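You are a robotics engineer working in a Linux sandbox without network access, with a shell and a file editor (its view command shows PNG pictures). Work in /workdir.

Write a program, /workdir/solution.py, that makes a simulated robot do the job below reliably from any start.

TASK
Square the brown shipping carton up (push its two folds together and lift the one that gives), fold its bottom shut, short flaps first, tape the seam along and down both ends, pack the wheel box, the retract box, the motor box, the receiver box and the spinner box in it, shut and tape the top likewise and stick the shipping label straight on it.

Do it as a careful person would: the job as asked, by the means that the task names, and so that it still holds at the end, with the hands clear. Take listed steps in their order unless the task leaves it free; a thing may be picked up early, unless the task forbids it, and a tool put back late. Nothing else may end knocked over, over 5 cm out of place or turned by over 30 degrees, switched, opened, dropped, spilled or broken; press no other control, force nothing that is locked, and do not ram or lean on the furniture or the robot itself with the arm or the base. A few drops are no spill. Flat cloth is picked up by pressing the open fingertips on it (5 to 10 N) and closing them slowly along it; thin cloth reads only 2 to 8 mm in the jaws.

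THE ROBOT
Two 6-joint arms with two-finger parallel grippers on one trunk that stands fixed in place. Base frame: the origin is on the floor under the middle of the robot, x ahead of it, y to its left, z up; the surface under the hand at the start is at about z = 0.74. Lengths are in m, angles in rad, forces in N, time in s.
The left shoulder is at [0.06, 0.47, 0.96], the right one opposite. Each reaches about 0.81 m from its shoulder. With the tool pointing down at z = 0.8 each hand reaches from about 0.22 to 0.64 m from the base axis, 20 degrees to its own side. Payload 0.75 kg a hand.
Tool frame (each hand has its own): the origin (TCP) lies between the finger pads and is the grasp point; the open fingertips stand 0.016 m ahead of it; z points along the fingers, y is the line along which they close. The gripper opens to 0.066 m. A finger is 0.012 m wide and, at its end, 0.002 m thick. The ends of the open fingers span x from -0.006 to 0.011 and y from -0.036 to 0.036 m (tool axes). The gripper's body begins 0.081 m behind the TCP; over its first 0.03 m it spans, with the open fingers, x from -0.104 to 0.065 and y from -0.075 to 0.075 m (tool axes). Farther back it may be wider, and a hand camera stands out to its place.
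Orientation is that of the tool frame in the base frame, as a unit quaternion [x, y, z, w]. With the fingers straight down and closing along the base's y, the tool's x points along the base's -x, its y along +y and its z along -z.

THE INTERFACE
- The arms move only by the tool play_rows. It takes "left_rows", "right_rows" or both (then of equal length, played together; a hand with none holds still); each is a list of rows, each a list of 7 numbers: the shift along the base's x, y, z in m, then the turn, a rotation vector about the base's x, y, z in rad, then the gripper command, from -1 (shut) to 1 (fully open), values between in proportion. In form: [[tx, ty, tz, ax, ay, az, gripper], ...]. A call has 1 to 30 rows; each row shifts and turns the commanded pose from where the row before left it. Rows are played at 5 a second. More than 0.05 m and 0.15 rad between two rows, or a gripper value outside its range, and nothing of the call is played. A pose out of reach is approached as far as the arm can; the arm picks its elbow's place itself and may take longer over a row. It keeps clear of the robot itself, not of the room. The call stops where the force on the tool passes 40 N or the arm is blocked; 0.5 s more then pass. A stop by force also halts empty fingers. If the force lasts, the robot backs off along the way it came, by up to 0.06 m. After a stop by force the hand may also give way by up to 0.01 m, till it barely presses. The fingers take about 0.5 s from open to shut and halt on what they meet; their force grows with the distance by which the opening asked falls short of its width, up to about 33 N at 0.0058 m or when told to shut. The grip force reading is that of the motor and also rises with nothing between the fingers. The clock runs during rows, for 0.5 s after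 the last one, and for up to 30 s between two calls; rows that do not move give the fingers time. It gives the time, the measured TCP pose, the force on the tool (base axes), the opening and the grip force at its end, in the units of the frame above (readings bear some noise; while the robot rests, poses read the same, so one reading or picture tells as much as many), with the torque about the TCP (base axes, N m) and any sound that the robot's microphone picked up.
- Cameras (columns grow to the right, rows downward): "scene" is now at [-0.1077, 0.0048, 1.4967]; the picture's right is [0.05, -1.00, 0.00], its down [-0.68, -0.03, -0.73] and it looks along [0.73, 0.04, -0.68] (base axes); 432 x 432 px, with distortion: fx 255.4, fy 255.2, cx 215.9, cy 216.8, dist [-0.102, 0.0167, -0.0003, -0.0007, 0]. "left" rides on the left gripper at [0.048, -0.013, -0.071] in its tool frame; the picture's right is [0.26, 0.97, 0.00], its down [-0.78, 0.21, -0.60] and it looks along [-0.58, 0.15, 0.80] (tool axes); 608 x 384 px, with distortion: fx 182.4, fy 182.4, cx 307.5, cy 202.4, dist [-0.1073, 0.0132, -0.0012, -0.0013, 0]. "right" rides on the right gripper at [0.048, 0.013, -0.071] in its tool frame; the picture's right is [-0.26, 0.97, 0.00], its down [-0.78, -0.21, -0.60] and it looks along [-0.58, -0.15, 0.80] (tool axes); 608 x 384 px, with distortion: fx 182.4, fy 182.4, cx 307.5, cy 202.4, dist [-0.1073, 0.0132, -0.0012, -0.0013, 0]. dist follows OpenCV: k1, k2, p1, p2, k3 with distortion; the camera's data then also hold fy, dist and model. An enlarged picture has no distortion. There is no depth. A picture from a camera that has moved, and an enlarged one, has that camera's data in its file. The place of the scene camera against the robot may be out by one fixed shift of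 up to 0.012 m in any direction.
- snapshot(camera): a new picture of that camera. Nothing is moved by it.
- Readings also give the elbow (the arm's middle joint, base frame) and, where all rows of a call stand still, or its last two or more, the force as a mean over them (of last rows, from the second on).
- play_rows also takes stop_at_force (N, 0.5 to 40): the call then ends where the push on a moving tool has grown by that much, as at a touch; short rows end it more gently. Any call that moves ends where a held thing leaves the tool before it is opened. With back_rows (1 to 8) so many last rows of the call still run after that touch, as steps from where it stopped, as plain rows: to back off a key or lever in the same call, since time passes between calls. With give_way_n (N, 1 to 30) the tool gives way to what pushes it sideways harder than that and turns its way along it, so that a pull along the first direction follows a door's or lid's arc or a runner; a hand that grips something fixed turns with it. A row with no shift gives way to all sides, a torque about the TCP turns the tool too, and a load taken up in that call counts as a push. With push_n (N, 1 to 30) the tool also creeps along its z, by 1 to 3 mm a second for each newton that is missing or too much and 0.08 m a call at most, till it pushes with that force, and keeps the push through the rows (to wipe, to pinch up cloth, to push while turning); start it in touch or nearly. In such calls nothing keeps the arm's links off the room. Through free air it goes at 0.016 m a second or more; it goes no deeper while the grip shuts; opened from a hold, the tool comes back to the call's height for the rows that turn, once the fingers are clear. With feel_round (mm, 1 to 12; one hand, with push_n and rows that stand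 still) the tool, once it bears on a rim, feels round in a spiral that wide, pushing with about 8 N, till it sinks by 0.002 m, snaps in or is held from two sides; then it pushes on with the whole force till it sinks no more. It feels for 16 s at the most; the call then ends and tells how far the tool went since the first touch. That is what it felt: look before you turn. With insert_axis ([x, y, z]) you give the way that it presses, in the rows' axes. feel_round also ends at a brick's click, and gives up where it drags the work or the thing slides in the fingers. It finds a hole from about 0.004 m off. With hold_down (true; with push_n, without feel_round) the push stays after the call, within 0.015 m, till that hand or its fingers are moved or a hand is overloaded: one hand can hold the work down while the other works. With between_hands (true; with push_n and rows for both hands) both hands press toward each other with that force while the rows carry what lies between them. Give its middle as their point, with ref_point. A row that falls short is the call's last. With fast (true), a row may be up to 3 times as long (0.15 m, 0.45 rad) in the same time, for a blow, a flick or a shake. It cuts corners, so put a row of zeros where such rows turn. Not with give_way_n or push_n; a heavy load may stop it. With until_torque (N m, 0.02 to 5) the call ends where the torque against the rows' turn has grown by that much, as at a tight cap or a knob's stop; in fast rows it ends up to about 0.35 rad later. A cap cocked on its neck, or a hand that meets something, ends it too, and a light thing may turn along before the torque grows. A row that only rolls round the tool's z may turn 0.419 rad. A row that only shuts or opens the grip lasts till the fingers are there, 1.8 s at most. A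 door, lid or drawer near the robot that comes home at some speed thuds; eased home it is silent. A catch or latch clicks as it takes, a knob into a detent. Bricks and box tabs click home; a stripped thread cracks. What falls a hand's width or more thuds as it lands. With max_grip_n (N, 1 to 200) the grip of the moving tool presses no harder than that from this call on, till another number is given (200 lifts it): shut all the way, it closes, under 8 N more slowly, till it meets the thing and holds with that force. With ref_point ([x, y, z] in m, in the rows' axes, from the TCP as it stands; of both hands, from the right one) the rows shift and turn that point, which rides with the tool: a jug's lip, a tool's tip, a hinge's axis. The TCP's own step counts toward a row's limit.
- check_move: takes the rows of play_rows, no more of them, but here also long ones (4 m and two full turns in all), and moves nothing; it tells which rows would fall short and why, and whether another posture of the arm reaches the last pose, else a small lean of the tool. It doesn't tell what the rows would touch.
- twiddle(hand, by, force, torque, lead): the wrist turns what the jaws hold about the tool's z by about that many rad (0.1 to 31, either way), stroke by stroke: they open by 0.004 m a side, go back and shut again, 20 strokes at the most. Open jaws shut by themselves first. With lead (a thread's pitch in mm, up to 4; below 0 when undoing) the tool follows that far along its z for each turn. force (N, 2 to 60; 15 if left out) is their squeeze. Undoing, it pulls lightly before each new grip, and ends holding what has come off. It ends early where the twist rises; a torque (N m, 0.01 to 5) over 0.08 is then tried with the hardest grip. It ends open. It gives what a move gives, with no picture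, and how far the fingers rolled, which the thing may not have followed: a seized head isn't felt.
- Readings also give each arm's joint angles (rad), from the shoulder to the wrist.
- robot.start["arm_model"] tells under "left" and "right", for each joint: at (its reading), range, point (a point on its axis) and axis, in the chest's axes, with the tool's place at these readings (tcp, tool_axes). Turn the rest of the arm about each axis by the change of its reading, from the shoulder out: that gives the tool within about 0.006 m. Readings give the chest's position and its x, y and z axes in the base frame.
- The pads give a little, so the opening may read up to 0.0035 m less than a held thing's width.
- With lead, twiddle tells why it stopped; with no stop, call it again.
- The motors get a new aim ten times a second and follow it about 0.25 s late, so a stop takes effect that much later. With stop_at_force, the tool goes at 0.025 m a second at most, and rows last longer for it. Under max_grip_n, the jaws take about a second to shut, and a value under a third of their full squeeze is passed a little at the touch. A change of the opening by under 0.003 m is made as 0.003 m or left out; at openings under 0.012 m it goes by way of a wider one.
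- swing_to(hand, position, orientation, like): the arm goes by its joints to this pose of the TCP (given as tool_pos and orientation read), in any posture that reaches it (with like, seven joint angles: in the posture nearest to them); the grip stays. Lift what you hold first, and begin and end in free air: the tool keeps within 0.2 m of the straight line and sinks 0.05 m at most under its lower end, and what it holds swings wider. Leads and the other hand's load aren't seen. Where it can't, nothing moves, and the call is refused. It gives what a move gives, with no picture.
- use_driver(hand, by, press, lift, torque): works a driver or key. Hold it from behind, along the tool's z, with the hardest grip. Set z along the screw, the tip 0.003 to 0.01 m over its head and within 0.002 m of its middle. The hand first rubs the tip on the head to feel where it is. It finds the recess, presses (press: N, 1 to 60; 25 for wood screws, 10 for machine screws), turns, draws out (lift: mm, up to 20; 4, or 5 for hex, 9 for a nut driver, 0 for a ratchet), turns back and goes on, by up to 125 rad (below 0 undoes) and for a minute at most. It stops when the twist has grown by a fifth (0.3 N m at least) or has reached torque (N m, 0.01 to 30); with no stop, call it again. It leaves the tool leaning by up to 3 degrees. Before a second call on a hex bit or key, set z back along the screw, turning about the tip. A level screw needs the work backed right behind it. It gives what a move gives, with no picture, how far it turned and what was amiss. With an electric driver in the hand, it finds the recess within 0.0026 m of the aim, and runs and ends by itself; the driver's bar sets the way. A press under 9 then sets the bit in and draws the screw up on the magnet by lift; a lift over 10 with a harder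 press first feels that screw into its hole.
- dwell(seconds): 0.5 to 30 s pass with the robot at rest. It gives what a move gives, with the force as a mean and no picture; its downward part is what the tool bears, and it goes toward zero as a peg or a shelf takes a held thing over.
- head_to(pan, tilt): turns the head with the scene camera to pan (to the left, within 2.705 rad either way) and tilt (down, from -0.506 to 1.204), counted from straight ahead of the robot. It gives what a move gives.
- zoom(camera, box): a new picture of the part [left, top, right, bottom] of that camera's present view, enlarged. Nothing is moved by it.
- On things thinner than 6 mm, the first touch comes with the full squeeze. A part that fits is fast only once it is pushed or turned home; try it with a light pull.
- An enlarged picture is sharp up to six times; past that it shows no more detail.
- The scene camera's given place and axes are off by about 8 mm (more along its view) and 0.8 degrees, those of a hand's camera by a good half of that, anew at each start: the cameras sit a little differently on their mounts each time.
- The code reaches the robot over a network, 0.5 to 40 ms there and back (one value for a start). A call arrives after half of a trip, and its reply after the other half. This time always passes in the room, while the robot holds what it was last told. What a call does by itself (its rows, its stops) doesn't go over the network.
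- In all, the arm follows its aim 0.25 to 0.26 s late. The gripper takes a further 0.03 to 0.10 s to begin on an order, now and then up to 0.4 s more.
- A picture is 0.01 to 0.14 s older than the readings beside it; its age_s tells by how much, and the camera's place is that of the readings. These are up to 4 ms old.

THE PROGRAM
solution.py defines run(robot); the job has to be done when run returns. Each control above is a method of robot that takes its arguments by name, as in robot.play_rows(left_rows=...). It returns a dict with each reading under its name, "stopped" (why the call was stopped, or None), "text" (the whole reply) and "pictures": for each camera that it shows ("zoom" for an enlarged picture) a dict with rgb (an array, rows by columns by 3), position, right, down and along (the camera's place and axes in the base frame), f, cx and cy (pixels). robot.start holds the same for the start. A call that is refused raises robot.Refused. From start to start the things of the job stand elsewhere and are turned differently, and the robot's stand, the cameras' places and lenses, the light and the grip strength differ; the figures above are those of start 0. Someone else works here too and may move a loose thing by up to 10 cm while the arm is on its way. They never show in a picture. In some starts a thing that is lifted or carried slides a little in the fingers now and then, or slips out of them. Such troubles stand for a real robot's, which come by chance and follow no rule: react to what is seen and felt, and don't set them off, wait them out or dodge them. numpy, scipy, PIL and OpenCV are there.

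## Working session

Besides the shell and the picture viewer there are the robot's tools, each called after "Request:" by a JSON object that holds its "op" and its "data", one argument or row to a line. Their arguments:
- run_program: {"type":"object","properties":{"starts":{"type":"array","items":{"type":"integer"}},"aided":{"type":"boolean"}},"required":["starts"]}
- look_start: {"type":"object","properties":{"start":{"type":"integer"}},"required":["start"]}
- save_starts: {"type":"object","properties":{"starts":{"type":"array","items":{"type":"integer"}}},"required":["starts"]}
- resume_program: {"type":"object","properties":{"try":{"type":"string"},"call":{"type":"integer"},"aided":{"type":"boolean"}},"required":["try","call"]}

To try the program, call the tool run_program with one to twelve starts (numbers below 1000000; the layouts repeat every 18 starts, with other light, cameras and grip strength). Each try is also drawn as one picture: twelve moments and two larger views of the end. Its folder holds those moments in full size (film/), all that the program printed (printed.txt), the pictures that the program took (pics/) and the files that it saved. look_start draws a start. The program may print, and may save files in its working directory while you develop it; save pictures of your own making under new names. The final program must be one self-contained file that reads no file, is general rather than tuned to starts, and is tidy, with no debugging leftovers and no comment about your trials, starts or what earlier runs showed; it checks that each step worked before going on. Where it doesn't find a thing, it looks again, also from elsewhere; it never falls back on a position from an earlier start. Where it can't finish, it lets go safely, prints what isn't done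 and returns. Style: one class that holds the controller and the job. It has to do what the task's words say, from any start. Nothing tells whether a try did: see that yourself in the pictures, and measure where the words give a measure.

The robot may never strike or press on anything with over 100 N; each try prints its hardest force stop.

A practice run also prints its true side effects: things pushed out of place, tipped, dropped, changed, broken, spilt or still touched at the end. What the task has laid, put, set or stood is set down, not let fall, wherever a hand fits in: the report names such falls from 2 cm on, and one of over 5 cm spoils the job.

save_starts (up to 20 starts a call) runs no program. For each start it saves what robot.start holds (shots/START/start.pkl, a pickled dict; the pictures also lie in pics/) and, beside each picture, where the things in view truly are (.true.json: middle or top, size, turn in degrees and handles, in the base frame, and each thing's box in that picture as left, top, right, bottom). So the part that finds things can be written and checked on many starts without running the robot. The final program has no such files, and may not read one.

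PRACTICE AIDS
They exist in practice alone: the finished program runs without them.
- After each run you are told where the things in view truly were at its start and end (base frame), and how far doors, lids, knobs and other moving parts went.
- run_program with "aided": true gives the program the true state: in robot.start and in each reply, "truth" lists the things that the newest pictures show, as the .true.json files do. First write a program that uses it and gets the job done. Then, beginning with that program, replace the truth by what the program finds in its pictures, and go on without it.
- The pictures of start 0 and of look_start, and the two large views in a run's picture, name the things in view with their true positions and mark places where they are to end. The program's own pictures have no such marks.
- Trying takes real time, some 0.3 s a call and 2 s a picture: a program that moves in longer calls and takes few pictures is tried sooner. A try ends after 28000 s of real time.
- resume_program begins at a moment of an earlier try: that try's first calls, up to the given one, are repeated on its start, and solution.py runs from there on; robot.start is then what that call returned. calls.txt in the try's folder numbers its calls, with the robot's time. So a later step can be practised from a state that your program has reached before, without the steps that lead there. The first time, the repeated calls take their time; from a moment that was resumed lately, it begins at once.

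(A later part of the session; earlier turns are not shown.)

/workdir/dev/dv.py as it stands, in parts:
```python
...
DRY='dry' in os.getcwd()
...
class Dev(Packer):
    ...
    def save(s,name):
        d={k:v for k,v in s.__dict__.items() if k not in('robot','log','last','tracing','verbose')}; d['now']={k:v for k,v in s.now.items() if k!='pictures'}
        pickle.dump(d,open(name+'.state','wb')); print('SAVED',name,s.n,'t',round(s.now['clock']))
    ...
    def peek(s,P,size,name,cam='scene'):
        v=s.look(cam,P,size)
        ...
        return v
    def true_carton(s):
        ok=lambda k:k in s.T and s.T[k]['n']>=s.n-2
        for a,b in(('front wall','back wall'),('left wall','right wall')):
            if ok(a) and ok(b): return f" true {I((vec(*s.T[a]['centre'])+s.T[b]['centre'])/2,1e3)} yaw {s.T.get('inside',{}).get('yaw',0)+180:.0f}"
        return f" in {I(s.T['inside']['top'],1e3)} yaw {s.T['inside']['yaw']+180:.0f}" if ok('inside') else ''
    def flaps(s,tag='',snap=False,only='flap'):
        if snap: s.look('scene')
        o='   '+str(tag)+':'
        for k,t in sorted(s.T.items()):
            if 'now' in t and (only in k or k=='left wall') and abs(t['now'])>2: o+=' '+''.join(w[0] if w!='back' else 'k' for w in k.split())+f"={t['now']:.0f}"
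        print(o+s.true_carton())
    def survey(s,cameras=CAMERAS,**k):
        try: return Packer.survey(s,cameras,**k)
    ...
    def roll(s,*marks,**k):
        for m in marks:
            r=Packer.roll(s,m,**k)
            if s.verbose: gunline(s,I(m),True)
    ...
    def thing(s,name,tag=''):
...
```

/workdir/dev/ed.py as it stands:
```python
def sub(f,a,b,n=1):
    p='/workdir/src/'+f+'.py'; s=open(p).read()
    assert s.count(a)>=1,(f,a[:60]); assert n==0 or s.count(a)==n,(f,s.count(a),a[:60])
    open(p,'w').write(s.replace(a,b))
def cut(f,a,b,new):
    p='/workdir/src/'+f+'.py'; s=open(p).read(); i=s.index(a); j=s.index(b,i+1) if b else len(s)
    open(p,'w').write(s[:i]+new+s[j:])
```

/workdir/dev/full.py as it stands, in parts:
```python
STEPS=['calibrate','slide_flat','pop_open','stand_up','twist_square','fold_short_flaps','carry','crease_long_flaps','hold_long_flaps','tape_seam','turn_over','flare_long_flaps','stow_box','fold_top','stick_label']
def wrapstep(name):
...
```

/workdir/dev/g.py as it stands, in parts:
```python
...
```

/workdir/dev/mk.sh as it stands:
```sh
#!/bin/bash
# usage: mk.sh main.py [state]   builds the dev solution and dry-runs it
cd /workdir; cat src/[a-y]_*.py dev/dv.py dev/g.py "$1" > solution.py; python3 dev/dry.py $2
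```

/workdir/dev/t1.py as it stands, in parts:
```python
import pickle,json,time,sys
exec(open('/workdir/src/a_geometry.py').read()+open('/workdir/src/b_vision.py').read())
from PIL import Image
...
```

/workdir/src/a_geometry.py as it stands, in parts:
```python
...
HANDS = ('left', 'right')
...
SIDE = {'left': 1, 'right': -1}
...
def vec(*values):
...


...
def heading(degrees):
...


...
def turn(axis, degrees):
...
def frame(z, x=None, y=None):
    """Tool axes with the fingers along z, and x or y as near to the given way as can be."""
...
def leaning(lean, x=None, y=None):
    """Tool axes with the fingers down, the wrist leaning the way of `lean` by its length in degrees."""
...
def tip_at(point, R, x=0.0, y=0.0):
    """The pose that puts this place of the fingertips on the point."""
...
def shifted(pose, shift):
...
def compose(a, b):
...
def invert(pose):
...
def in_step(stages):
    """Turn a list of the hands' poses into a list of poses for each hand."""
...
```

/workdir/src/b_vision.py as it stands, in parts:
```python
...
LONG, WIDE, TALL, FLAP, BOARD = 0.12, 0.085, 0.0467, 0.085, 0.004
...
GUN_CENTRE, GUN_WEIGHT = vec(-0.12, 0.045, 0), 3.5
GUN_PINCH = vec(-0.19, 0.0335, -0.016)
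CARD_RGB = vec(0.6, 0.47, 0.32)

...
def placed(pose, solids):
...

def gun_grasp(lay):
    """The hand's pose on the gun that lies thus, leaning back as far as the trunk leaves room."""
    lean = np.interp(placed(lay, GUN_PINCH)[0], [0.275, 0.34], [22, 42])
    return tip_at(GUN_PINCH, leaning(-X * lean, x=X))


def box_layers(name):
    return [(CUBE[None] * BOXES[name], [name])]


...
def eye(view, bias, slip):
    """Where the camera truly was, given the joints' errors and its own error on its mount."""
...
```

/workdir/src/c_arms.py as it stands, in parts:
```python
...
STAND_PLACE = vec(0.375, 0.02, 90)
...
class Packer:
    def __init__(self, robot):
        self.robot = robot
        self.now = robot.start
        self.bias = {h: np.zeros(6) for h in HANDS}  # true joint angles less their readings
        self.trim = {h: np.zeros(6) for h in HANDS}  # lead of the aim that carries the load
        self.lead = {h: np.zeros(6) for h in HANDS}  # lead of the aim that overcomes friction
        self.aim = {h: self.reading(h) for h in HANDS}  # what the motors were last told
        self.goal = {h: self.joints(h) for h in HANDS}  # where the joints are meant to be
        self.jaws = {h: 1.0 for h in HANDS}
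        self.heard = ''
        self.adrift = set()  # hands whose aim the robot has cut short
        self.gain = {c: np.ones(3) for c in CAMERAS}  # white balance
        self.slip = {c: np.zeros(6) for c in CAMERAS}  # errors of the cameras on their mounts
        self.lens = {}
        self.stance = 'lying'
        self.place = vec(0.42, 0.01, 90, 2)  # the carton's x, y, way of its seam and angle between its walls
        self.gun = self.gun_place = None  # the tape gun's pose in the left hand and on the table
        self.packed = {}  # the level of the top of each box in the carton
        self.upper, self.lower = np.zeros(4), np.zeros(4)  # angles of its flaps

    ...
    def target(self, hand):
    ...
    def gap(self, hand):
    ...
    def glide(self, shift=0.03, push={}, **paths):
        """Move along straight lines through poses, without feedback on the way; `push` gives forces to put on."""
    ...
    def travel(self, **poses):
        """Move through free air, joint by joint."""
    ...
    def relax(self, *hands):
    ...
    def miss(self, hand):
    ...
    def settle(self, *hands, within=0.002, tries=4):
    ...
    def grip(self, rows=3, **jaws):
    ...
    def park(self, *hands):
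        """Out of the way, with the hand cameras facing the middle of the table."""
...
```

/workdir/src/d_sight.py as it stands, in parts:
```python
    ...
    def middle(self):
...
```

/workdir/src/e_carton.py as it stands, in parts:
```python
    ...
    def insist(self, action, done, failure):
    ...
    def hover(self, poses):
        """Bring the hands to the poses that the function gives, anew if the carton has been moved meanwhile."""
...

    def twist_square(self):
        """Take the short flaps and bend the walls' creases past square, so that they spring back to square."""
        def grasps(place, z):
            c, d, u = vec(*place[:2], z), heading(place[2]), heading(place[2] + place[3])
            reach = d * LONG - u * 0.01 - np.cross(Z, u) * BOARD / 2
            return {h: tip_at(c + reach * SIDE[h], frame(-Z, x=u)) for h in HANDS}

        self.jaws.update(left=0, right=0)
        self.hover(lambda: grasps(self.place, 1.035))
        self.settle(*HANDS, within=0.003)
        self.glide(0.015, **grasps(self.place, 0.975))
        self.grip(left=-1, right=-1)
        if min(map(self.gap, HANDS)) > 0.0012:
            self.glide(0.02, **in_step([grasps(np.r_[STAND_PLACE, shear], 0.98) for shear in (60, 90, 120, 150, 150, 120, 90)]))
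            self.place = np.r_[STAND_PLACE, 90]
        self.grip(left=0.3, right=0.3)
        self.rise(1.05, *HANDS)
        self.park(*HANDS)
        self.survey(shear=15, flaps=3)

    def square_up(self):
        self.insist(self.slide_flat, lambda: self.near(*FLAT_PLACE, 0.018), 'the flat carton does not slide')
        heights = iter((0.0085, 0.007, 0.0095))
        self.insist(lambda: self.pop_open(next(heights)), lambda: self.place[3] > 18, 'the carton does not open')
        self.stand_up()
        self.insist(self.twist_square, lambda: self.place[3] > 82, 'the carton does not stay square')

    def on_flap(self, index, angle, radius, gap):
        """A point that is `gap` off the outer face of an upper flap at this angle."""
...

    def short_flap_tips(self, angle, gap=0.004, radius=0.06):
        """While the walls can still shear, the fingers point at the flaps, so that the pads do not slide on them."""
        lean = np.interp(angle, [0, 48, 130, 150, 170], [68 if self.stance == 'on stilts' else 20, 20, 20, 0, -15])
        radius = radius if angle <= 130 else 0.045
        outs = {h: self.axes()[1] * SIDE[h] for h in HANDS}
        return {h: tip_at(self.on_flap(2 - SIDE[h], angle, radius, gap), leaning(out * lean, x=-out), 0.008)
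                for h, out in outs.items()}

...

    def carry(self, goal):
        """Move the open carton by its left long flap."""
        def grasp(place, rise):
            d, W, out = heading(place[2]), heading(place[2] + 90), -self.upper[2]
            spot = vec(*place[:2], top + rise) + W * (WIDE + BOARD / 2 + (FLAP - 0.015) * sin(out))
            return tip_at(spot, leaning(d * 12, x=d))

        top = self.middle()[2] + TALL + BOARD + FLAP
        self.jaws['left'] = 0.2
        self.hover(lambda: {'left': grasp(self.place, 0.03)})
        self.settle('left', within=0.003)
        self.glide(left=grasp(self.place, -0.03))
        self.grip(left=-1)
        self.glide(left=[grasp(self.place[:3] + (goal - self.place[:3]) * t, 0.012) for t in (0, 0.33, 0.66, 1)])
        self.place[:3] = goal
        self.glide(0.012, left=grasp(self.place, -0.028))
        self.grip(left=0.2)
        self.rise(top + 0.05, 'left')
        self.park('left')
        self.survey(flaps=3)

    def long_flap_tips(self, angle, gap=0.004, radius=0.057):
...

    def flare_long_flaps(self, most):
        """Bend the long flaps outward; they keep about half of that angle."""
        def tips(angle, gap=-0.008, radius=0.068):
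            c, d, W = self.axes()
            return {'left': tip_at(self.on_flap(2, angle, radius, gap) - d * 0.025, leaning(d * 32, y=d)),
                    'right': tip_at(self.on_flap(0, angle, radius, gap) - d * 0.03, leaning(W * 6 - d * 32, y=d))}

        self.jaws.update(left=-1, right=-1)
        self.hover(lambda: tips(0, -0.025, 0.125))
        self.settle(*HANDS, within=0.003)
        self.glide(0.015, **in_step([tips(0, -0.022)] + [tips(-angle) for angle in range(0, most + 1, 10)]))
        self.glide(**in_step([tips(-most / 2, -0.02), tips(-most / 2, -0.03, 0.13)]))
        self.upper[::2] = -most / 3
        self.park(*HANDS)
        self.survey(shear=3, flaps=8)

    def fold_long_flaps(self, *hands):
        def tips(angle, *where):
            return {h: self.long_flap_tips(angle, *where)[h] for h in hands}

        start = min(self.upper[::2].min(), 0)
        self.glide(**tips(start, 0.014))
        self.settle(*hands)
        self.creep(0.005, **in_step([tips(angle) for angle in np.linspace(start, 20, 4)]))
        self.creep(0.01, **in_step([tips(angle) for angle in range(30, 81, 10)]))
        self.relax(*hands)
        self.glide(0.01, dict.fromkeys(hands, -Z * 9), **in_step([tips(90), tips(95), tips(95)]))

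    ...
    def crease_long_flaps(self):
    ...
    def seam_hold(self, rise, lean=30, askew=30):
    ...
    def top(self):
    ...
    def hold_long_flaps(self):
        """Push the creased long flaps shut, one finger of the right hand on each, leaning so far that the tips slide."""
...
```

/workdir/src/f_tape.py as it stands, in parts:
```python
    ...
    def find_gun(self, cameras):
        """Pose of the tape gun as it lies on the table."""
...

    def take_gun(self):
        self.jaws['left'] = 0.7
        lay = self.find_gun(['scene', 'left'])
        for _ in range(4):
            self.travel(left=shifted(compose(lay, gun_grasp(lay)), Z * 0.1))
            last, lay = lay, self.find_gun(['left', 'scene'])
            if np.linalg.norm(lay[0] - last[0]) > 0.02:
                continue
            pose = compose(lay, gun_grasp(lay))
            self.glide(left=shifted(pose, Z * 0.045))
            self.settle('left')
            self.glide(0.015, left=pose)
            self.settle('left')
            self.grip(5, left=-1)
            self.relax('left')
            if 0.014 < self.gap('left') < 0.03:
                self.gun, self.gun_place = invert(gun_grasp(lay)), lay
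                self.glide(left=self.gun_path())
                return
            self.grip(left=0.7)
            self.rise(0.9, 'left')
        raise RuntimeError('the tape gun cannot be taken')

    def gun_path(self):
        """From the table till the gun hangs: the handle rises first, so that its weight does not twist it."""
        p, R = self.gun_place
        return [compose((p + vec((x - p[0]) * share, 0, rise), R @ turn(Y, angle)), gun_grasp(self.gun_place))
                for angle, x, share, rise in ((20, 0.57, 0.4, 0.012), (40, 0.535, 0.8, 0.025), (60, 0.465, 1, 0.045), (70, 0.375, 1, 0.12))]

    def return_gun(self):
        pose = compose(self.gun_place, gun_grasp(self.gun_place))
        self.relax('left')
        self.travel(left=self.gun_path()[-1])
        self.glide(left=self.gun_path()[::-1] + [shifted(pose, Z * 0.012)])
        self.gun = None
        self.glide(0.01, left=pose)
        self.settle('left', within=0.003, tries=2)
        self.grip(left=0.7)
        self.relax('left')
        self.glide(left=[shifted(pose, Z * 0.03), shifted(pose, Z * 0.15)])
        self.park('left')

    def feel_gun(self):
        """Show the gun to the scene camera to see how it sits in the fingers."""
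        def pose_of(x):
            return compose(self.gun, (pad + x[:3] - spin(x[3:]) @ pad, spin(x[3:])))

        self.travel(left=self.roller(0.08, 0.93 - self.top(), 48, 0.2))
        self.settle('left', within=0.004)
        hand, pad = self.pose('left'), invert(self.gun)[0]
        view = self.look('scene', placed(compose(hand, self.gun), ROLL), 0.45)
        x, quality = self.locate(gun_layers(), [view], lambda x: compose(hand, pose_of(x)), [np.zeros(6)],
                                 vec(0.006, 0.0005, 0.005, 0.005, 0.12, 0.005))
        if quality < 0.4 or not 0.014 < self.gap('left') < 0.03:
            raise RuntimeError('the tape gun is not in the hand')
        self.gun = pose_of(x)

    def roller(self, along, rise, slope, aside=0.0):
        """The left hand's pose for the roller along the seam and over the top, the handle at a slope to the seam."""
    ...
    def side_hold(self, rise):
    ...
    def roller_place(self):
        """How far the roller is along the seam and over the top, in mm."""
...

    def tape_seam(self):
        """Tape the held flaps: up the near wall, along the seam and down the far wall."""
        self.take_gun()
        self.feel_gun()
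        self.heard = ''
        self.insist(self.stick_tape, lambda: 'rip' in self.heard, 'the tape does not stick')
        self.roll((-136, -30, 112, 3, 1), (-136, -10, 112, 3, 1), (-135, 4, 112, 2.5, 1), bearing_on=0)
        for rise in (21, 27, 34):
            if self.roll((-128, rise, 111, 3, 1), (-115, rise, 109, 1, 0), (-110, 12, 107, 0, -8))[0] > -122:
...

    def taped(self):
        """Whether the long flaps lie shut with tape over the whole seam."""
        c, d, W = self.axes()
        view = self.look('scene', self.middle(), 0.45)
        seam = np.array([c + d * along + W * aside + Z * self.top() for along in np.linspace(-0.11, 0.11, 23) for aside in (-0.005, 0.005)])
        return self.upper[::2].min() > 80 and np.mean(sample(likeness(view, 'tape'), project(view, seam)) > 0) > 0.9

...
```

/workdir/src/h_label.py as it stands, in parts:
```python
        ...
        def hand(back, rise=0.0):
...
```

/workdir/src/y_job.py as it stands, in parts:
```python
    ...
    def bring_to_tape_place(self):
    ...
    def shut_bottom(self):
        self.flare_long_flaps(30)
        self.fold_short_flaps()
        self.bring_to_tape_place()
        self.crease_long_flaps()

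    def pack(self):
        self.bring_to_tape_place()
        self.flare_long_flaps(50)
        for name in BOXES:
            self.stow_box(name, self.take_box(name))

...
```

```bash
cd /workdir; for r in 078_start0 079_start12 080_start8; do echo == $r; grep -v '^ *$' runs/$r/printed.txt | grep -v 'see1' | cut -c1-170 | sed 's/ tau.*err/ err/; s/<[0-9]* play_rows> heard://' | awk '/^  +(rip|snap)/{printf "%s => ",$0; next}{print}'; done
```

```text
== 078_start0
   [117] f2 see3 q0.85 341,25,126,76 u -7,4,4,-1: kbf=-9 lw=75 true 340,19,876 yaw 127
  <125 play_rows> stopped in row 19 (left hand): the force on the tool passed its limit at 48 N (the readings are from after the stop); the commanded pose is now the meas
^^^^^^^^^^^^^^^^^^^^^^^^^^^^^^^^^^^^^^^^^^^^
  File "solution.py", line 497, in glide
    self.drive(self.route(paths, shift, 0.12), push)
    ~~~~~~~~~~^^^^^^^^^^^^^^^^^^^^^^^^^^^^^^^^^^^^^^
  File "solution.py", line 480, in drive
    raise RuntimeError(f'a move was cut short ({reply["stopped"]})')
RuntimeError: a move was cut short (stopped in row 19 (left hand): the force on the tool passed its limit at 48 N (the readings are from after the stop); the commanded po
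== 079_start12
0.26  12:. 17:. 22:B 27:B 32:B 37:B 42:B
0.28  12:. 17:. 22:B 27:B 32:B 37:B 42:B
0.3  12:. 17:. 22:B 27:B 32:B 37:B 42:B
0.32  12:. 17:. 22:. 27:B 32:B 37:B 42:B
0.335  12:. 17:. 22:. 27:B 32:B 37:B 42:B
left hand would fall short: row 2 (row 2: the arm would meet the robot's body; short by 0.056 m and 0.0 rad; no clear posture reaches the last pose from here; it does wit
  <175 play_rows> left hand OOR: row 1 (row 1: the arm would meet the robot's body; short by 0.005 m and 0.07 rad)
  <176 play_rows> left hand OOR: row 1 (row 1: the arm would meet the robot's body; short by 0.004 m and 0.017 rad)
  <178 play_rows> left hand OOR: row 1 (row 1: the arm would meet the robot's body; short by 0.016 m and 0.017 rad)
  <179 play_rows> left hand OOR: row 1 (row 1: the arm would meet the robot's body; short by 0.008 m and 0.035 rad)
  <180 play_rows> left hand OOR: row 1 (row 1: the arm would meet the robot's body; short by 0.01 m and 0.052 rad)
  <181 play_rows> left hand OOR: row 1 (row 1: the arm would meet the robot's body; short by 0.006 m and 0.035 rad)
Traceback (most recent call last):
  File "solution.py", line 1554, in run
    try: main(robot,S)
         ~~~~^^^^^^^^^
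  File "solution.py", line 1591, in main
    s.tape_seam(); s.peek(s.middle(),0.4,'end'); print(s.taped())
    ~~~~~~~~~~~^^
  File "solution.py", line 1176, in tape_seam
    self.take_gun()
    ~~~~~~~~~~~~~^^
  File "solution.py", line 1096, in take_gun
    raise RuntimeError('the tape gun cannot be taken')
RuntimeError: the tape gun cannot be taken
== 080_start8
   rip => [188] -136,-44,112,3,0 | s -138 w 3 z -42 phi 110 err -5,3,7 g 22
[190] -136,-30,112,3,1 | s -139 w 3 z -29 phi 108 err -9,2,5 g 22
[192] -136,-10,112,3,1 | s -139 w 3 z -9 phi 108 err -11,2,4 g 22
[194] -135,4,112,2,1 | s -113 w -2 z 14 phi 110 err -8,2,4 g 22
[196] -128,21,111,3,1 | s -103 w -3 z 30 phi 111 err -5,2,5 g 22
[198] -115,21,109,1,0 | s -111 w -3 z 25 phi 107 err -4,3,5 g 22
   rip => [200] -110,12,107,0,-8 | s -119 w 5 z 9 phi 105 err -0,2,8 g 22
   rip => [209] -100,12,104,0,-7 | s -104 w 6 z 10 phi 103 err 2,6,10 g 22
   rip => [211] -50,12,90,1,-7 | s -41 w 5 z 9 phi 90 err 3,3,9 g 22
   rip, rip => [213] 30,12,75,1,-7 | s 33 w 9 z 10 phi 74 err 3,6,8 g 22
   rip, rip, rip => [215] 95,12,56,1,-7 | s 95 w 11 z 10 phi 53 err -3,8,9 g 22
[217] 125,12,48,0,-6 | s 138 w 15 z -1 phi 49 err 3,6,6 g 22
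[219] 142,2,42,1,-2 | s 158 w 10 z -3 phi 43 err 4,5,5 g 22
[221] 142,-18,34,0,0 | s 147 w 8 z -15 phi 34 err 5,5,4 g 22
[223] 136,-20,30,-3,0 | s 134 w 11 z -21 phi 31 err 9,6,-1 g 22
[225] 136,-22,29,-2,0 | s 132 w 10 z -32 phi 31 err 11,4,-3 g 22
[227] 136,-30,29,-2,0 | s 131 w 10 z -42 phi 32 err 12,3,-6 g 22
   snap, rip => [229] 136,-40,29,-2,0 | s 132 w 11 z -54 phi 33 err 15,3,-9 g 23
[231] 136,-50,29,-2,0 | s 132 w 10 z -60 phi 33 err 15,3,-8 g 23
[233] 117,-50,35,-2,0 | s 133 w 9 z -63 phi 39 err 17,1,-7 g 23
[235] 117,-50,40,-2,0 | s 132 w 8 z -61 phi 44 err 16,2,-6 g 23
   snap => [237] 117,-50,45,-2,0 | s 132 w 8 z -59 phi 49 err 17,2,-4 g 23
[239] 170,-45,55,0,0 | s 186 w 5 z -47 phi 60 err 19,3,-1 g 23
   [252] f4 see3 q0.90 376,53,39,91 u 92,102,94,91: kbf=90 ktf=2 fbf=90 lbf=93 lw=92 rbf=93 in 370,50,921 yaw 39
True
```

```bash
cd /workdir; grep -h 'SAVED\|see3' runs/074_start0/printed.txt | cut -c1-150; python3 - <<'E'
exec(open('dev/ed.py').read())
# gun: slide forward and regrip when near the trunk
cut('b_vision','def gun_grasp','def box_layers','''def gun_grasp(lay, lean=GUN_LEAN):
    """The hand's pose on the gun that lies thus."""
    return compose(lay, tip_at(GUN_PINCH, leaning(-X * lean, x=X)))


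''')
sub('b_vision',"GUN_PINCH = vec(-0.19, 0.0335, -0.016)\n","GUN_PINCH, GUN_LEAN = vec(-0.19, 0.0335, -0.016), 42\n")
cut('f_tape','    def take_gun','    def feel_gun','''    def take_gun(self):
        """Take the gun; one that lies too near the trunk for the leaning hand is slid forward first."""
        def lean():
            return GUN_LEAN if placed(lay, GUN_PINCH)[0] > 0.365 else 12

        self.jaws['left'] = 0.7
        lay = self.find_gun(['scene', 'left'])
        for _ in range(4):
            self.travel(left=shifted(gun_grasp(lay, lean()), Z * 0.1))
            last, lay = lay, self.find_gun(['left', 'scene'])
            if np.linalg.norm(lay[0] - last[0]) > 0.02:
                continue
            self.glide(left=shifted(gun_grasp(lay, lean()), Z * 0.045))
            self.settle('left')
            if self.grip_gun(gun_grasp(lay, lean())):
                self.gun_home = self.gun_place = lay
                if lean() < GUN_LEAN:
                    self.gun_place = shifted(lay, X * (0.385 - placed(lay, GUN_PINCH)[0]))
                    self.slide_gun(self.gun_place)
                    self.grip_gun(gun_grasp(self.gun_place))
                self.gun = compose(invert(gun_grasp(lay)), lay)
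                self.glide(left=self.gun_path())
                return
            self.grip(left=0.7)
            self.rise(0.9, 'left')
        raise RuntimeError('the tape gun cannot be taken')

    def grip_gun(self, pose):
        self.glide(0.015, left=pose)
        self.settle('left')
        self.grip(5, left=-1)
        self.relax('left')
        return 0.014 < self.gap('left') < 0.03

    def slide_gun(self, lay):
        self.glide(0.012, {'left': Z * 2}, left=[gun_grasp(lay, 12)] * 2)
        self.grip(left=0.7)

    def gun_path(self):
        """From the table till the gun hangs: the handle rises first, so that its weight does not twist it."""
        p, R = self.gun_place
        return [gun_grasp((p + vec((x - p[0]) * share, 0, rise), R @ turn(Y, angle)))
                for angle, x, share, rise in ((20, 0.57, 0.4, 0.012), (40, 0.535, 0.8, 0.025), (60, 0.465, 1, 0.045), (70, 0.375, 1, 0.12))]

    def return_gun(self):
        self.relax('left')
        self.travel(left=self.gun_path()[-1])
        self.glide(left=self.gun_path()[::-1] + [shifted(gun_grasp(self.gun_place), Z * 0.012)])
        self.gun = None
        self.glide(0.01, left=gun_grasp(self.gun_place))
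        self.settle('left', within=0.003, tries=2)
        self.grip(left=0.7)
        self.relax('left')
        if self.gun_home is not self.gun_place:
            self.grip_gun(gun_grasp(self.gun_place, 12))
            self.slide_gun(self.gun_home)
        self.glide(left=[shifted(self.target('left'), Z * rise) for rise in (0.03, 0.15)])
        self.park('left')

''')
sub('c_arms',"        self.gun = self.gun_place = None  # the tape gun's pose in the left hand and on the table\n",
"        self.gun = None  # the tape gun's pose in the left hand\n        self.gun_home = self.gun_place = None  # where it lay and where it was lifted from\n")
cut('f_tape','    def tape_seam','    def taped','''    def tape_near_end(self):
        self.heard = ''
        self.insist(self.stick_tape, lambda: 'rip' in self.heard, 'the tape does not stick')
        self.roll((-136, -30, 112, 3, 1), (-136, -10, 112, 3, 1), (-135, 4, 112, 2.5, 1), bearing_on=0)
        for rise in (21, 27, 34):
            if self.roll((-128, rise, 111, 3, 1), (-115, rise, 109, 1, 0), (-110, 12, 107, 0, -8))[0] > -122:
                return
        raise RuntimeError('the roller does not get over the near edge')

    def tape_along(self):
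        """The roller holds the flaps from here on, so the right hand makes way and holds the carton at its side."""
        self.relax('right')
        self.glide(right=self.seam_hold(0.03))
        self.jaws['right'] = -1
        self.glide(right=[self.side_hold(0.03), self.side_hold(0.008)])
        self.settle('right')
        self.glide(0.01, {'right': -Z * 10}, right=self.side_hold(0))
        self.roll((-100, 12, 104, 0, -7), (-50, 12, 90, 1, -7), (30, 12, 75, 1, -7), (95, 12, 50, 1, -7), bearing_on=1)

    def tape_far_end(self):
        """Roll down the far wall and tilt the gun till its blade has cut the tape."""
        self.roll((125, 12, 40, 0, -6))
        for out in (140, 148, 155):
            if self.roll((out, 2, 32, 0, -2), (out, -14, 24, 0, 0))[1] < 0:
                break
        self.roll((136, -16, 20, -3, 0))
        if self.roll(*[(136, rise, 20, -3, 0) for rise in (-20, -30, -40, -48)], bearing_on=0)[1] > -25:
            raise RuntimeError('the roller does not get down the far wall')
        self.heard, wall = '', self.roller_place()[0]
        for slope in range(32, 80, 6):
            if 'snap' not in self.heard:
                self.roll((wall, -48, slope, -2, 0))
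        self.roll((170, -45, 55, 0, 0))
        self.glide(left=[self.roller(0.17, 0.03, 65), self.roller(0.12, 0.03, 75, 0.17)])

    def tape_seam(self):
        """Tape the held flaps: up the near wall, along the seam and down the far wall."""
        self.take_gun()
        self.feel_gun()
        self.tape_near_end()
        self.tape_along()
        self.tape_far_end()
        self.rise(self.top() + 0.06, 'right')
        self.park('right')
        self.return_gun()
        self.survey(flaps=15)

''')
# top flare as it was
cut('e_carton','    def flare_long_flaps','    def fold_long_flaps','''    def flare_long_flaps(self):
        """Bend the long flaps outward to make room for the hand."""
        def tips(angle, gap=-0.005, radius=0.068):
            return self.long_flap_tips(angle, gap, radius)

        self.jaws.update(left=-1, right=-1)
        self.hover(lambda: tips(-25, -0.03, 0.13))
        self.glide(**tips(0, -0.022, 0.1))
        self.settle(*HANDS, within=0.003)
        self.glide(0.015, **in_step([tips(0, -0.018)] + [tips(-angle) for angle in range(0, 51, 10)]))
        self.glide(**in_step([tips(-25, -0.02), tips(-25, -0.03, 0.13)]))
        self.upper[::2] = -15
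        self.park(*HANDS)
        self.survey(flaps=8)

''')
sub('y_job',"self.flare_long_flaps(50)","self.flare_long_flaps()")
sub('y_job',"        self.flare_long_flaps(30)\n","        self.start_short_flaps()\n")
cut('e_carton','    def twist_square','    def square_up','''    def twist_square(self):
        """Take the short flaps and bend the walls' creases past square, so that they spring back to square.

        Each short flap is tilted in while its corner with the near long flap is open, lest it catch on that flap's end.
        """
        def grasps(place, radius, **tilts):
            c, d, u = vec(*place[:2], self.middle()[2] + TALL), heading(place[2]), heading(place[2] + place[3])
            axes = {h: turn(u, -tilts.get(h, 0) * SIDE[h]) for h in HANDS}
            reach = d * LONG - u * 0.01 + np.cross(u, Z) * BOARD / 2
            return {h: tip_at(c + reach * SIDE[h] + axes[h] @ Z * radius, axes[h] @ frame(-Z, x=u)) for h in HANDS}

        self.jaws.update(left=0.3, right=0.3)
        self.hover(lambda: grasps(self.place, 0.113))
        self.settle(*HANDS, within=0.003)
        self.glide(0.015, **grasps(self.place, 0.053))
        self.grip(left=-1, right=-1)
        if min(map(self.gap, HANDS)) > 0.0012:
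            stages = ((60, 0, 0), (72, 0, 9), (95, 0, 9), (115, 0, 9), (130, 9, 9), (150, 9, 9), (150, 9, 9), (120, 9, 9), (92, 9, 9))
            self.glide(0.02, **in_step([grasps(np.r_[STAND_PLACE, shear], 0.058, left=a, right=b) for shear, a, b in stages]))
            self.place, self.upper[1::2] = np.r_[STAND_PLACE, 90], 6
            self.grip(left=0.3, right=0.3)
            self.glide(**grasps(self.place, 0.11))
        self.grip(left=0.3, right=0.3)
        self.rise(1.05, *HANDS)
        self.park(*HANDS)
        self.survey(shear=15, flaps=3)

''')
cut('e_carton','    def short_flap_tips','    def carry','''    def start_short_flaps(self):
        """Fold the short flaps part way with the pad of one open finger each: the walls shear under a push that can slide."""
        def pads(angle, gap=0.004, radius=0.06):
            c, d, W = self.axes()
            lean = np.interp(angle, [10, 65], [4, 28])
            return {h: tip_at(self.on_flap(2 - side, angle, radius, gap), leaning(d * side * lean, x=W), 0.003, 0.02 * side)
                    for h, side in SIDE.items()}

        self.jaws.update(left=0.2, right=0.2)
        self.hover(lambda: pads(0, 0.014, 0.11))
        self.settle(*HANDS, within=0.003)
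        self.glide(0.02, **pads(0, 0.014))
        self.glide(0.01, **in_step([pads(angle) for angle in range(5, 76, 10)]))
        self.glide(**in_step([pads(55), pads(35, 0.012), pads(30, 0.04, 0.11)]))
        self.upper[1::2] = 35
        self.park(*HANDS)
        self.survey(shear=10, flaps=6)

    def short_flap_tips(self, angle, gap=0.004, radius=0.06):
        lean = np.interp(angle, [130, 150, 170], [20, 0, -15])
        radius = radius if angle <= 130 else 0.045
        outs = {h: self.axes()[1] * SIDE[h] for h in HANDS}
        return {h: tip_at(self.on_flap(2 - SIDE[h], angle, radius, gap), leaning(out * lean, x=-out), 0.008)
                for h, out in outs.items()}

    def fold_short_flaps(self):
        """Bend both short flaps far into the carton, so that they spring back no farther than to level."""
        tips = self.short_flap_tips
        self.jaws.update(left=-1, right=-1)
        self.hover(lambda: tips(20, 0.045, 0.08))
        self.glide(0.02, **tips(25, 0.02))
        self.settle(*HANDS, within=0.003)
        self.glide(**in_step([tips(angle) for angle in range(30, 131, 10)]))
        self.glide(0.008, **in_step([tips(angle) for angle in (140, 150, 160, 170, 170)]))
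        if max(np.linalg.norm(self.miss(h)[:3]) for h in HANDS) > 0.025:
            raise RuntimeError('the short flaps do not fold in')
        self.glide(0.02, **in_step([tips(150), tips(125)]))
        self.rise(self.middle()[2] + 0.17, *HANDS)
        self.upper[1::2] = 95
        self.park(*HANDS)
        self.survey(flaps=3)

''')
s=open('dev/full.py').read().replace("'fold_short_flaps',","'start_short_flaps','fold_short_flaps',");open('dev/full.py','w').write(s)
s=open('dev/dv.py').read().replace("and abs(t['now'])>2:","and (abs(t['now'])>2 or k=='front bottom flap') and t['n']>=s.n-3:");open('dev/dv.py','w').write(s)
E
cat dev/p1.py | head -30; cat dev/p1.py dev/full.py > dev/m8.py; printf 'def main(robot,S):\n    s=Dev(robot); S.append(s); job(s)\n' >> dev/m8.py;  bash dev/mk.sh dev/m8.py | grep -v 'left q'
```

```text
SAVED 01calibrate 33 t 27
SAVED 02slide 43 t 45
   [73] f9 see3 q0.89 450,-78,86,24 u 2,1,0,-0: lw=26 in 412,-3,828 yaw 87
SAVED 03pop 73 t 81
   [89] f11 see3 q0.93 356,8,90,31 u -7,0,-0,4: kbf=-7 lw=32 true 357,4,876 yaw 91
SAVED 04stand 89 t 104
   [105] f13 see3 q0.89 378,15,91,86 u -4,2,2,0: kbf=-7 lw=87 true 379,12,876 yaw 91
SAVED 05twist 105 t 129
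   [120] f16 see3 q0.51 379,15,90,86 u -4,95,2,95: kbf=-9 fbf=-3 lw=73 true 343,-126,876 yaw 182
def boxline(s,name,tag='',snap=True):
    if snap: s.look('scene')
    t=s.T.get(name+' box')
    if not t: return
    c,d,W=s.axes(); p=vec(*t['centre'])
    print(f"[{s.n}] {tag} {name} {I(p,1e3)} yaw {t['yaw']} tilt {t['tilt']} | s,w {I([(p-c)@d,(p-c)@W],1e3)} age {s.n-t['n']} g {s.gap('right')*1e3:.0f} hand {I(s.pose('right')[0],1e3)} e {I(s.miss('right')[:3],1e3)} T {I(s.trim['right'],1e3)}")
_fb=Dev.fit_box
def fb(s,name,view,g,sp):
    x,q=_fb(s,name,view,g,sp); t=s.T.get(name+' box')
    if t: print(f"   f{_K[0]} {name} {view['camera']} q{q:.2f} err {I(x[:2]-t['centre'][:2],1e3)} {wrap(x[2]-t['yaw'],90):.0f} z {(x[3]-t['centre'][2])*1e3:.0f}")
    return x,q
Dev.fit_box=fb
if DRY:
    exec(open('/workdir/dev/q2.py').read().split('\n',1)[1].split("if __name")[0].replace('import json','import json,glob')); L=layout(5); L['receiver'][0]=0.5
    Dev.find_box=lambda s,n:np.r_[L[n],TABLE+BOXES[n][2]/2]; Dev.gap=lambda s,h:(0.05 if h=="right" else 0.022) if s.jaws[h]<0 else 0.066; BOXES={k:np.r_[v[0],0.05,v[2]] for k,v in BOXES.items()}
if DRY: Dev.find_label=lambda s:flat_pose(0.52,0.465,0,0.815)
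def labline(s,tag=''):
    s.look('scene'); t=s.T.get('shipping label'); c,d,W=s.axes()
    if t: p=vec(*t['centre'])-c; print(f"[{s.n}] {tag} label s,w,z {I([p@d,p@W,p[2]-s.top()],1e3)} yaw {wrap(t['yaw']+90-s.place[2],180):.0f} tilt {t['tilt']} ft {t.get('foot_top_z')} age {s.n-t['n']} e {I(s.miss('left')[:3],1e3)} F {I(s.now['left_contact_force'])}")
dry ok 502
```

```bash
cd /workdir; cat >> dev/g.py <<'E'
def farpeek(s,name):
    c,d,W=s.axes(); s.travel(left=(c+d*0.22+W*0.02+Z*(s.top()+0.03),leaning(W*15,x=d))); s.peek(c+d*0.124+Z*(s.top()-0.03),0.2,name,'left'); s.park('left')
E
cat > dev/n4.py <<'E'
def main(robot,S):
    k=int(os.environ.get('K',0)) if DRY else int(os.getcwd().split('start')[-1])
    if k==0:
        s=Dev(robot,'074_start0/04stand',89); S.append(s)
        s.twist_square(); s.save('tw'); s.tracing='bottom'; s.start_short_flaps(); s.tracing=''; s.fold_short_flaps(); s.bring_to_tape_place(); s.crease_long_flaps(); s.hold_long_flaps(); s.save('hold')
    else:
        s=Dev(robot,f'074_start{k}/09hold',168-(k==12)); S.append(s)
        if DRY: Dev.find_gun=lambda s,c:(vec(0.4955,0.28,0.769),np.eye(3))
        f=s.tape_far_end
        def g(): s.save('far'); s.verbose=True; f()
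        s.tape_far_end=g
        s.tape_seam(); s.peek(s.middle(),0.4,'end'); print(s.taped()); s.thing('red tape gun'); farpeek(s,'far')
E
K=12 bash dev/mk.sh dev/n4.py 074_start12/09hold; K=0 bash dev/mk.sh dev/n4.py 074_start0/04stand
cat > dev/sh.sh <<'E'
#!/bin/bash
for r in "$@"; do echo "== $r"; grep -v '^ *$' /workdir/runs/$r/printed.txt | grep -v "${SKIP:-see1}" | grep -v '^ *[~^]*$\|^  File\|^    [a-z]\|^Traceback' | cut -c1-${W:-170} | sed 's/ tau.*err/ err/; s/<[0-9]* play_rows> heard://' | awk '/^  +(rip|snap|thud|click)/{printf "%s =>",$0; next}{print}' | tr -s ' '; done
E
```

```text
DRY 175 left q [ 0.67  0.27  2.46 -1.91  0.41 -0.7 ] [ 0.62  0.16  2.39 -1.12  0.34 -1.56]
DRY Traceback (most recent call last):
  File "/workdir/solution.py", line 1604, in run
    try: main(robot,S)
         ~~~~^^^^^^^^^
  File "/workdir/solution.py", line 1637, in main
    s.tape_seam(); s.peek(s.middle(),0.4,'end'); print(s.taped()); s.thing('red tape gun'); farpeek(s,'far')
    ~~~~~~~~~~~^^
  File "/workdir/solution.py", line 1255, in tape_seam
    self.tape_far_end()
    ~~~~~~~~~~~~~~~~~^^
  File "/workdir/solution.py", line 1635, in g
    def g(): s.save('far'); s.verbose=True; f()
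             ~~~~~~^^^^^^^
  File "/workdir/solution.py", line 1568, in save
    pickle.dump(d,open(name+'.state','wb')); print('SAVED',name,s.n,'t',round(s.now['clock']))
    ~~~~~~~~~~~^^^^^^^^^^^^^^^^^^^^^^^^^^^^
AttributeError: Can't get local object 'main.<locals>.g'

dry ok 199
dry ok 169
```

```bash
cd /workdir; sed -i "s/if k not in('robot','log','last','tracing','verbose')}/if k not in('robot','log','last','tracing','verbose') and not callable(v)}/" dev/dv.py; K=12 bash dev/mk.sh dev/n4.py 074_start12/09hold
```

```text
DRY 175 left q [ 0.67  0.27  2.46 -1.91  0.41 -0.7 ] [ 0.62  0.16  2.39 -1.12  0.34 -1.56]
DRY 223 left q [ 0.62  0.15  2.39 -1.08  0.35 -1.6 ] [ 0.67  0.24  2.46 -1.84  0.4  -0.78]
dry ok 240
```

Request:
{"op": "resume_program", "data": {
  "try": "074_start0",
  "call": 89,
  "aided": true
}}

```text
start 0: the program ran to its end; ended at 223 s after 100 calls; force stops 0; side effects: spares carton back bottom is still touched; spares carton front bottom is still touched; picture: runs/081_start0/film.png
truly, at the start (base frame, m): wheel box middle [0.574, -0.255, 0.755], turned 174.0 degrees; brown shipping carton inside top [0.382, 0.096, 0.828], turned -59.0 degrees; retract box middle [0.674, -0.387, 0.756], turned 120.0 degrees; motor box middle [0.35, -0.248, 0.76], turned -6.0 degrees; receiver box middle [0.406, -0.356, 0.752], turned 38.0 degrees; spinner box middle [0.512, -0.379, 0.761], turned -54.0 degrees; shipping label middle [0.515, 0.472, 0.815], turned -88.0 degrees; brown shipping carton left wall middle [0.402, 0.149, 0.749], turned to 2.0 degrees (shut 90.0, open 0.0); brown shipping carton left bottom flap middle [0.325, 0.102, 0.749], turned to 0.0 degrees (shut 90.0, open 0.0); brown shipping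 carton left top flap middle [0.479, 0.195, 0.749], turned to 0.0 degrees (shut 90.0, open 0.0); brown shipping carton front bottom flap middle [0.339, 0.07, 0.742], turned to 0.0 degrees (shut 90.0, open 0.0); brown shipping carton front top flap middle [0.501, 0.167, 0.742], turned to 0.0 degrees (shut 90.0, open 0.0); red tape gun middle [0.454, 0.33, 0.769], turned 0.0 degrees; brown shipping carton back bottom flap middle [0.427, -0.076, 0.752], turned to 0.0 degrees (shut 90.0, open 0.0); brown shipping carton back wall middle [0.507, -0.027, 0.752], turned to 178.0 degrees (shut 90.0, open 0.0); brown shipping carton back top flap middle [0.588, 0.021, 0.752], turned to 0.0 degrees (shut 90.0, open 0.0)
truly, at the end (base frame, m): brown shipping carton middle [0.303, 0.123, 0.876], turned -141.0 degrees; wheel box middle [0.571, -0.257, 0.755], turned 175.0 degrees; brown shipping carton inside top [0.358, 0.055, 0.921], turned -141.0 degrees; retract box middle [0.674, -0.387, 0.756], turned 120.0 degrees; motor box middle [0.348, -0.248, 0.76], turned -5.0 degrees; receiver box middle [0.406, -0.356, 0.752], turned 38.0 degrees; spinner box middle [0.512, -0.379, 0.761], turned -54.0 degrees; shipping label middle [0.515, 0.472, 0.815], turned -88.0 degrees; brown shipping carton left bottom flap middle [0.421, 0.105, 0.922], turned to 91.9 degrees (shut 90.0, open 0.0); brown shipping carton back bottom flap middle [0.388, 0.023, 0.927], turned to 90.3 degrees (shut 90.0, open 0.0); brown shipping carton front bottom flap middle [0.33, 0.089, 0.927], turned to 90.0 degrees (shut 90.0, open 0.0); brown shipping carton left wall middle [0.454, 0.133, 0.876], turned to 91.2 degrees (shut 90.0, open 0.0); brown shipping carton back wall middle [0.415, -0.01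, 0.876], turned to 88.8 degrees (shut 90.0, open 0.0); brown shipping carton right bottom flap middle [0.297, 0.007, 0.923], turned to 90.2 degrees (shut 90.0, open 0.0); brown shipping carton right wall middle [0.264, -0.021, 0.876], turned to 91.2 degrees (shut 90.0, open 0.0); brown shipping carton left top flap middle [0.455, 0.133, 0.786], turned to -1.3 degrees (shut 90.0, open 0.0)
truly, parts that move: brown shipping carton left wall turns from 90 (shut) to 0 (open) degrees: 2 at the start, 2 to 103.6 on the way, 91.2 at the end; brown shipping carton left bottom flap turns from 90 (shut) to 0 (open) degrees: 0 at the start, -0.4 to 172 on the way, 91.9 at the end; brown shipping carton left top flap turns from 90 (shut) to 0 (open) degrees: 0 at the start, -1.4 to 0 on the way, -1.3 at the end; brown shipping carton front bottom flap turns from 90 (shut) to 0 (open) degrees: 0 at the start, -3.3 to 90.3 on the way, 90 at the end; brown shipping carton front top flap turns from 90 (shut) to 0 (open) degrees: 0 at the start, 0 to 4.7 on the way, 0.9 at the end; brown shipping carton back bottom flap turns from 90 (shut) to 0 (open) degrees: 0 at the start, -22.8 to 90.3 on the way, 90.3 at the end; brown shipping carton back wall turns from 90 (shut) to 0 (open) degrees: 178 at the start, 76.4 to 178 on the way, 88.8 at the end; brown shipping carton back top flap turns from 90 (shut) to 0 (open) degrees: 0 at the start, -2.5 to 4.1 on the way, 2.2 at the end
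```

Request:
{"op": "resume_program", "data": {
  "try": "074_start12",
  "call": 167,
  "aided": true
}}

```text
start 12: the program ran to its end; ended at 323 s after 93 calls; force stops 0; side effects: none; picture: runs/082_start12/film.png
truly, at the start (base frame, m): wheel box middle [0.387, -0.462, 0.755], turned -27.0 degrees; brown shipping carton inside top [0.29, 0.105, 0.828], turned -90.0 degrees; retract box middle [0.231, -0.355, 0.756], turned 2.0 degrees; motor box middle [0.498, -0.326, 0.76], turned -81.0 degrees; receiver box middle [0.389, -0.304, 0.752], turned -64.0 degrees; spinner box middle [0.539, -0.421, 0.761], turned -114.0 degrees; shipping label middle [0.42, 0.465, 0.815], turned -90.0 degrees; brown shipping carton right top flap middle [0.425, -0.1, 0.745], turned to -0.0 degrees (shut 90.0, open 0.0); brown shipping carton right wall middle [0.335, -0.1, 0.745], turned to 2.0 degrees (shut 90.0, open 0.0); brown shipping carton back top flap middle [0.429, -0.065, 0.752], turned to 0.0 degrees (shut 90.0, open 0.0); brown shipping carton back wall middle [0.335, -0.065, 0.752], turned to 178.0 degrees (shut 90.0, open 0.0); brown shipping carton front bottom flap middle [0.241, 0.105, 0.742], turned to 0.0 degrees (shut 90.0, open 0.0); brown shipping carton left bottom flap middle [0.245, 0.14, 0.749], turned to 0.0 degrees (shut 90.0, open 0.0); brown shipping carton left wall middle [0.335, 0.14, 0.749], turned to 2.0 degrees (shut 90.0, open 0.0); brown shipping carton back bottom flap middle [0.241, -0.065, 0.752], turned to 0.0 degrees (shut 90.0, open 0.0); brown shipping carton left top flap middle [0.425, 0.14, 0.749], turned to 0.0 degrees (shut 90.0, open 0.0)
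truly, at the end (base frame, m): brown shipping carton middle [0.308, 0.128, 0.876], turned -140.0 degrees; wheel box middle [0.387, -0.462, 0.755], turned -27.0 degrees; brown shipping carton inside top [0.363, 0.062, 0.921], turned -140.0 degrees; retract box middle [0.231, -0.355, 0.756], turned 2.0 degrees; motor box middle [0.498, -0.326, 0.76], turned -81.0 degrees; receiver box middle [0.389, -0.304, 0.752], turned -64.0 degrees; spinner box middle [0.539, -0.421, 0.761], turned -114.0 degrees; shipping label middle [0.42, 0.465, 0.815], turned -90.0 degrees; red tape gun middle [0.34, 0.333, 0.769], turned 0.0 degrees; brown shipping carton front bottom flap middle [0.335, 0.095, 0.927], turned to 90.3 degrees (shut 90.0, open 0.0); brown shipping carton left bottom flap middle [0.424, 0.112, 0.921], turned to 93.4 degrees (shut 90.0, open 0.0); label feeder middle [0.446, 0.465, 0.777], turned -90.0 degrees; brown shipping carton left wall middle [0.457, 0.139, 0.876], turned to 90.0 degrees (shut 90.0, open 0.0); brown shipping carton front top flap middle [0.308, 0.128, 0.783], turned to 1.2 degrees (shut 90.0, open 0.0); brown shipping carton back bottom flap middle [0.391, 0.028, 0.927], turned to 90.5 degrees (shut 90.0, open 0.0); brown shipping carton left top flap middle [0.458, 0.14, 0.787], turned to -1.2 degrees (shut 90.0, open 0.0)
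truly, parts that move: brown shipping carton right top flap turns from 90 (shut) to 0 (open) degrees: -0 at the start, -0 to 0.7 on the way, 0.6 at the end; brown shipping carton right wall turns from 90 (shut) to 0 (open) degrees: 2 at the start, 2 to 90.4 on the way, 90 at the end; brown shipping carton back top flap turns from 90 (shut) to 0 (open) degrees: 0 at the start, 0 to 0 on the way, 0 at the end; brown shipping carton back wall turns from 90 (shut) to 0 (open) degrees: 178 at the start, 89.6 to 178 on the way, 90 at the end; brown shipping carton front bottom flap turns from 90 (shut) to 0 (open) degrees: 0 at the start, 0 to 90.3 on the way, 90.3 at the end; brown shipping carton left bottom flap turns from 90 (shut) to 0 (open) degrees: 0 at the start, 0 to 93.5 on the way, 93.4 at the end; brown shipping carton left wall turns from 90 (shut) to 0 (open) degrees: 2 at the start, 2 to 90.4 on the way, 90 at the end; brown shipping carton back bottom flap turns from 90 (shut) to 0 (open) degrees: 0 at the start, 0 to 90.5 on the way, 90.5 at the end
```

Request:
{"op": "resume_program", "data": {
  "try": "074_start8",
  "call": 168,
  "aided": true
}}

```text
start 8: the program ran to its end; ended at 303 s after 78 calls; force stops 0; side effects: none; picture: runs/083_start8/film.png
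truly, at the start (base frame, m): wheel box middle [0.393, -0.329, 0.755], turned 15.0 degrees; brown shipping carton inside top [0.389, 0.078, 0.828], turned -99.0 degrees; retract box middle [0.613, -0.299, 0.756], turned 174.0 degrees; motor box middle [0.297, -0.268, 0.76], turned -97.0 degrees; receiver box middle [0.302, -0.389, 0.752], turned 87.0 degrees; spinner box middle [0.411, -0.425, 0.761], turned 113.0 degrees; shipping label middle [0.503, 0.481, 0.815], turned -91.0 degrees; brown shipping carton right wall middle [0.402, -0.131, 0.745], turned to 2.0 degrees (shut 90.0, open 0.0); brown shipping carton back wall middle [0.408, -0.096, 0.752], turned to 178.0 degrees (shut 90.0, open 0.0); brown shipping carton right bottom flap middle [0.314, -0.117, 0.745], turned to -0.0 degrees (shut 90.0, open 0.0); brown shipping carton back top flap middle [0.501, -0.11, 0.752], turned to 0.0 degrees (shut 90.0, open 0.0); brown shipping carton left bottom flap middle [0.35, 0.12, 0.749], turned to 0.0 degrees (shut 90.0, open 0.0); brown shipping carton front bottom flap middle [0.341, 0.086, 0.742], turned to 0.0 degrees (shut 90.0, open 0.0); brown shipping carton back bottom flap middle [0.315, -0.082, 0.752], turned to 0.0 degrees (shut 90.0, open 0.0); brown shipping carton left wall middle [0.439, 0.106, 0.749], turned to 2.0 degrees (shut 90.0, open 0.0); brown shipping carton left top flap middle [0.528, 0.093, 0.749], turned to 0.0 degrees (shut 90.0, open 0.0)
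truly, at the end (base frame, m): brown shipping carton middle [0.315, 0.116, 0.876], turned -141.0 degrees; wheel box middle [0.393, -0.329, 0.755], turned 15.0 degrees; brown shipping carton inside top [0.37, 0.049, 0.921], turned -141.0 degrees; retract box middle [0.613, -0.299, 0.756], turned 174.0 degrees; motor box middle [0.297, -0.268, 0.76], turned -97.0 degrees; receiver box middle [0.302, -0.389, 0.752], turned 87.0 degrees; spinner box middle [0.411, -0.425, 0.761], turned 113.0 degrees; shipping label middle [0.503, 0.481, 0.815], turned -91.0 degrees; brown shipping carton front bottom flap middle [0.343, 0.083, 0.927], turned to 90.3 degrees (shut 90.0, open 0.0); red tape gun middle [0.432, 0.326, 0.769], turned 0.0 degrees; brown shipping carton left bottom flap middle [0.434, 0.1, 0.921], turned to 92.8 degrees (shut 90.0, open 0.0); brown shipping carton left wall middle [0.467, 0.128, 0.876], turned to 91.7 degrees (shut 90.0, open 0.0); label feeder middle [0.529, 0.481, 0.777], turned -91.0 degrees; brown shipping carton front top flap middle [0.316, 0.116, 0.783], turned to 1.1 degrees (shut 90.0, open 0.0); brown shipping carton back bottom flap middle [0.402, 0.019, 0.927], turned to 90.3 degrees (shut 90.0, open 0.0); brown shipping carton left top flap middle [0.467, 0.129, 0.787], turned to -1.2 degrees (shut 90.0, open 0.0)
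truly, parts that move: brown shipping carton right wall turns from 90 (shut) to 0 (open) degrees: 2 at the start, 2 to 91.8 on the way, 91.7 at the end; brown shipping carton back wall turns from 90 (shut) to 0 (open) degrees: 178 at the start, 88.2 to 178 on the way, 88.3 at the end; brown shipping carton right bottom flap turns from 90 (shut) to 0 (open) degrees: -0 at the start, -0 to 93.2 on the way, 93.1 at the end; brown shipping carton back top flap turns from 90 (shut) to 0 (open) degrees: 0 at the start, 0 to 0 on the way, 0 at the end; brown shipping carton left bottom flap turns from 90 (shut) to 0 (open) degrees: 0 at the start, 0 to 92.9 on the way, 92.8 at the end; brown shipping carton front bottom flap turns from 90 (shut) to 0 (open) degrees: 0 at the start, 0 to 90.4 on the way, 90.3 at the end; brown shipping carton back bottom flap turns from 90 (shut) to 0 (open) degrees: 0 at the start, 0 to 90.4 on the way, 90.3 at the end; brown shipping carton left wall turns from 90 (shut) to 0 (open) degrees: 2 at the start, 2 to 91.8 on the way, 91.7 at the end
```

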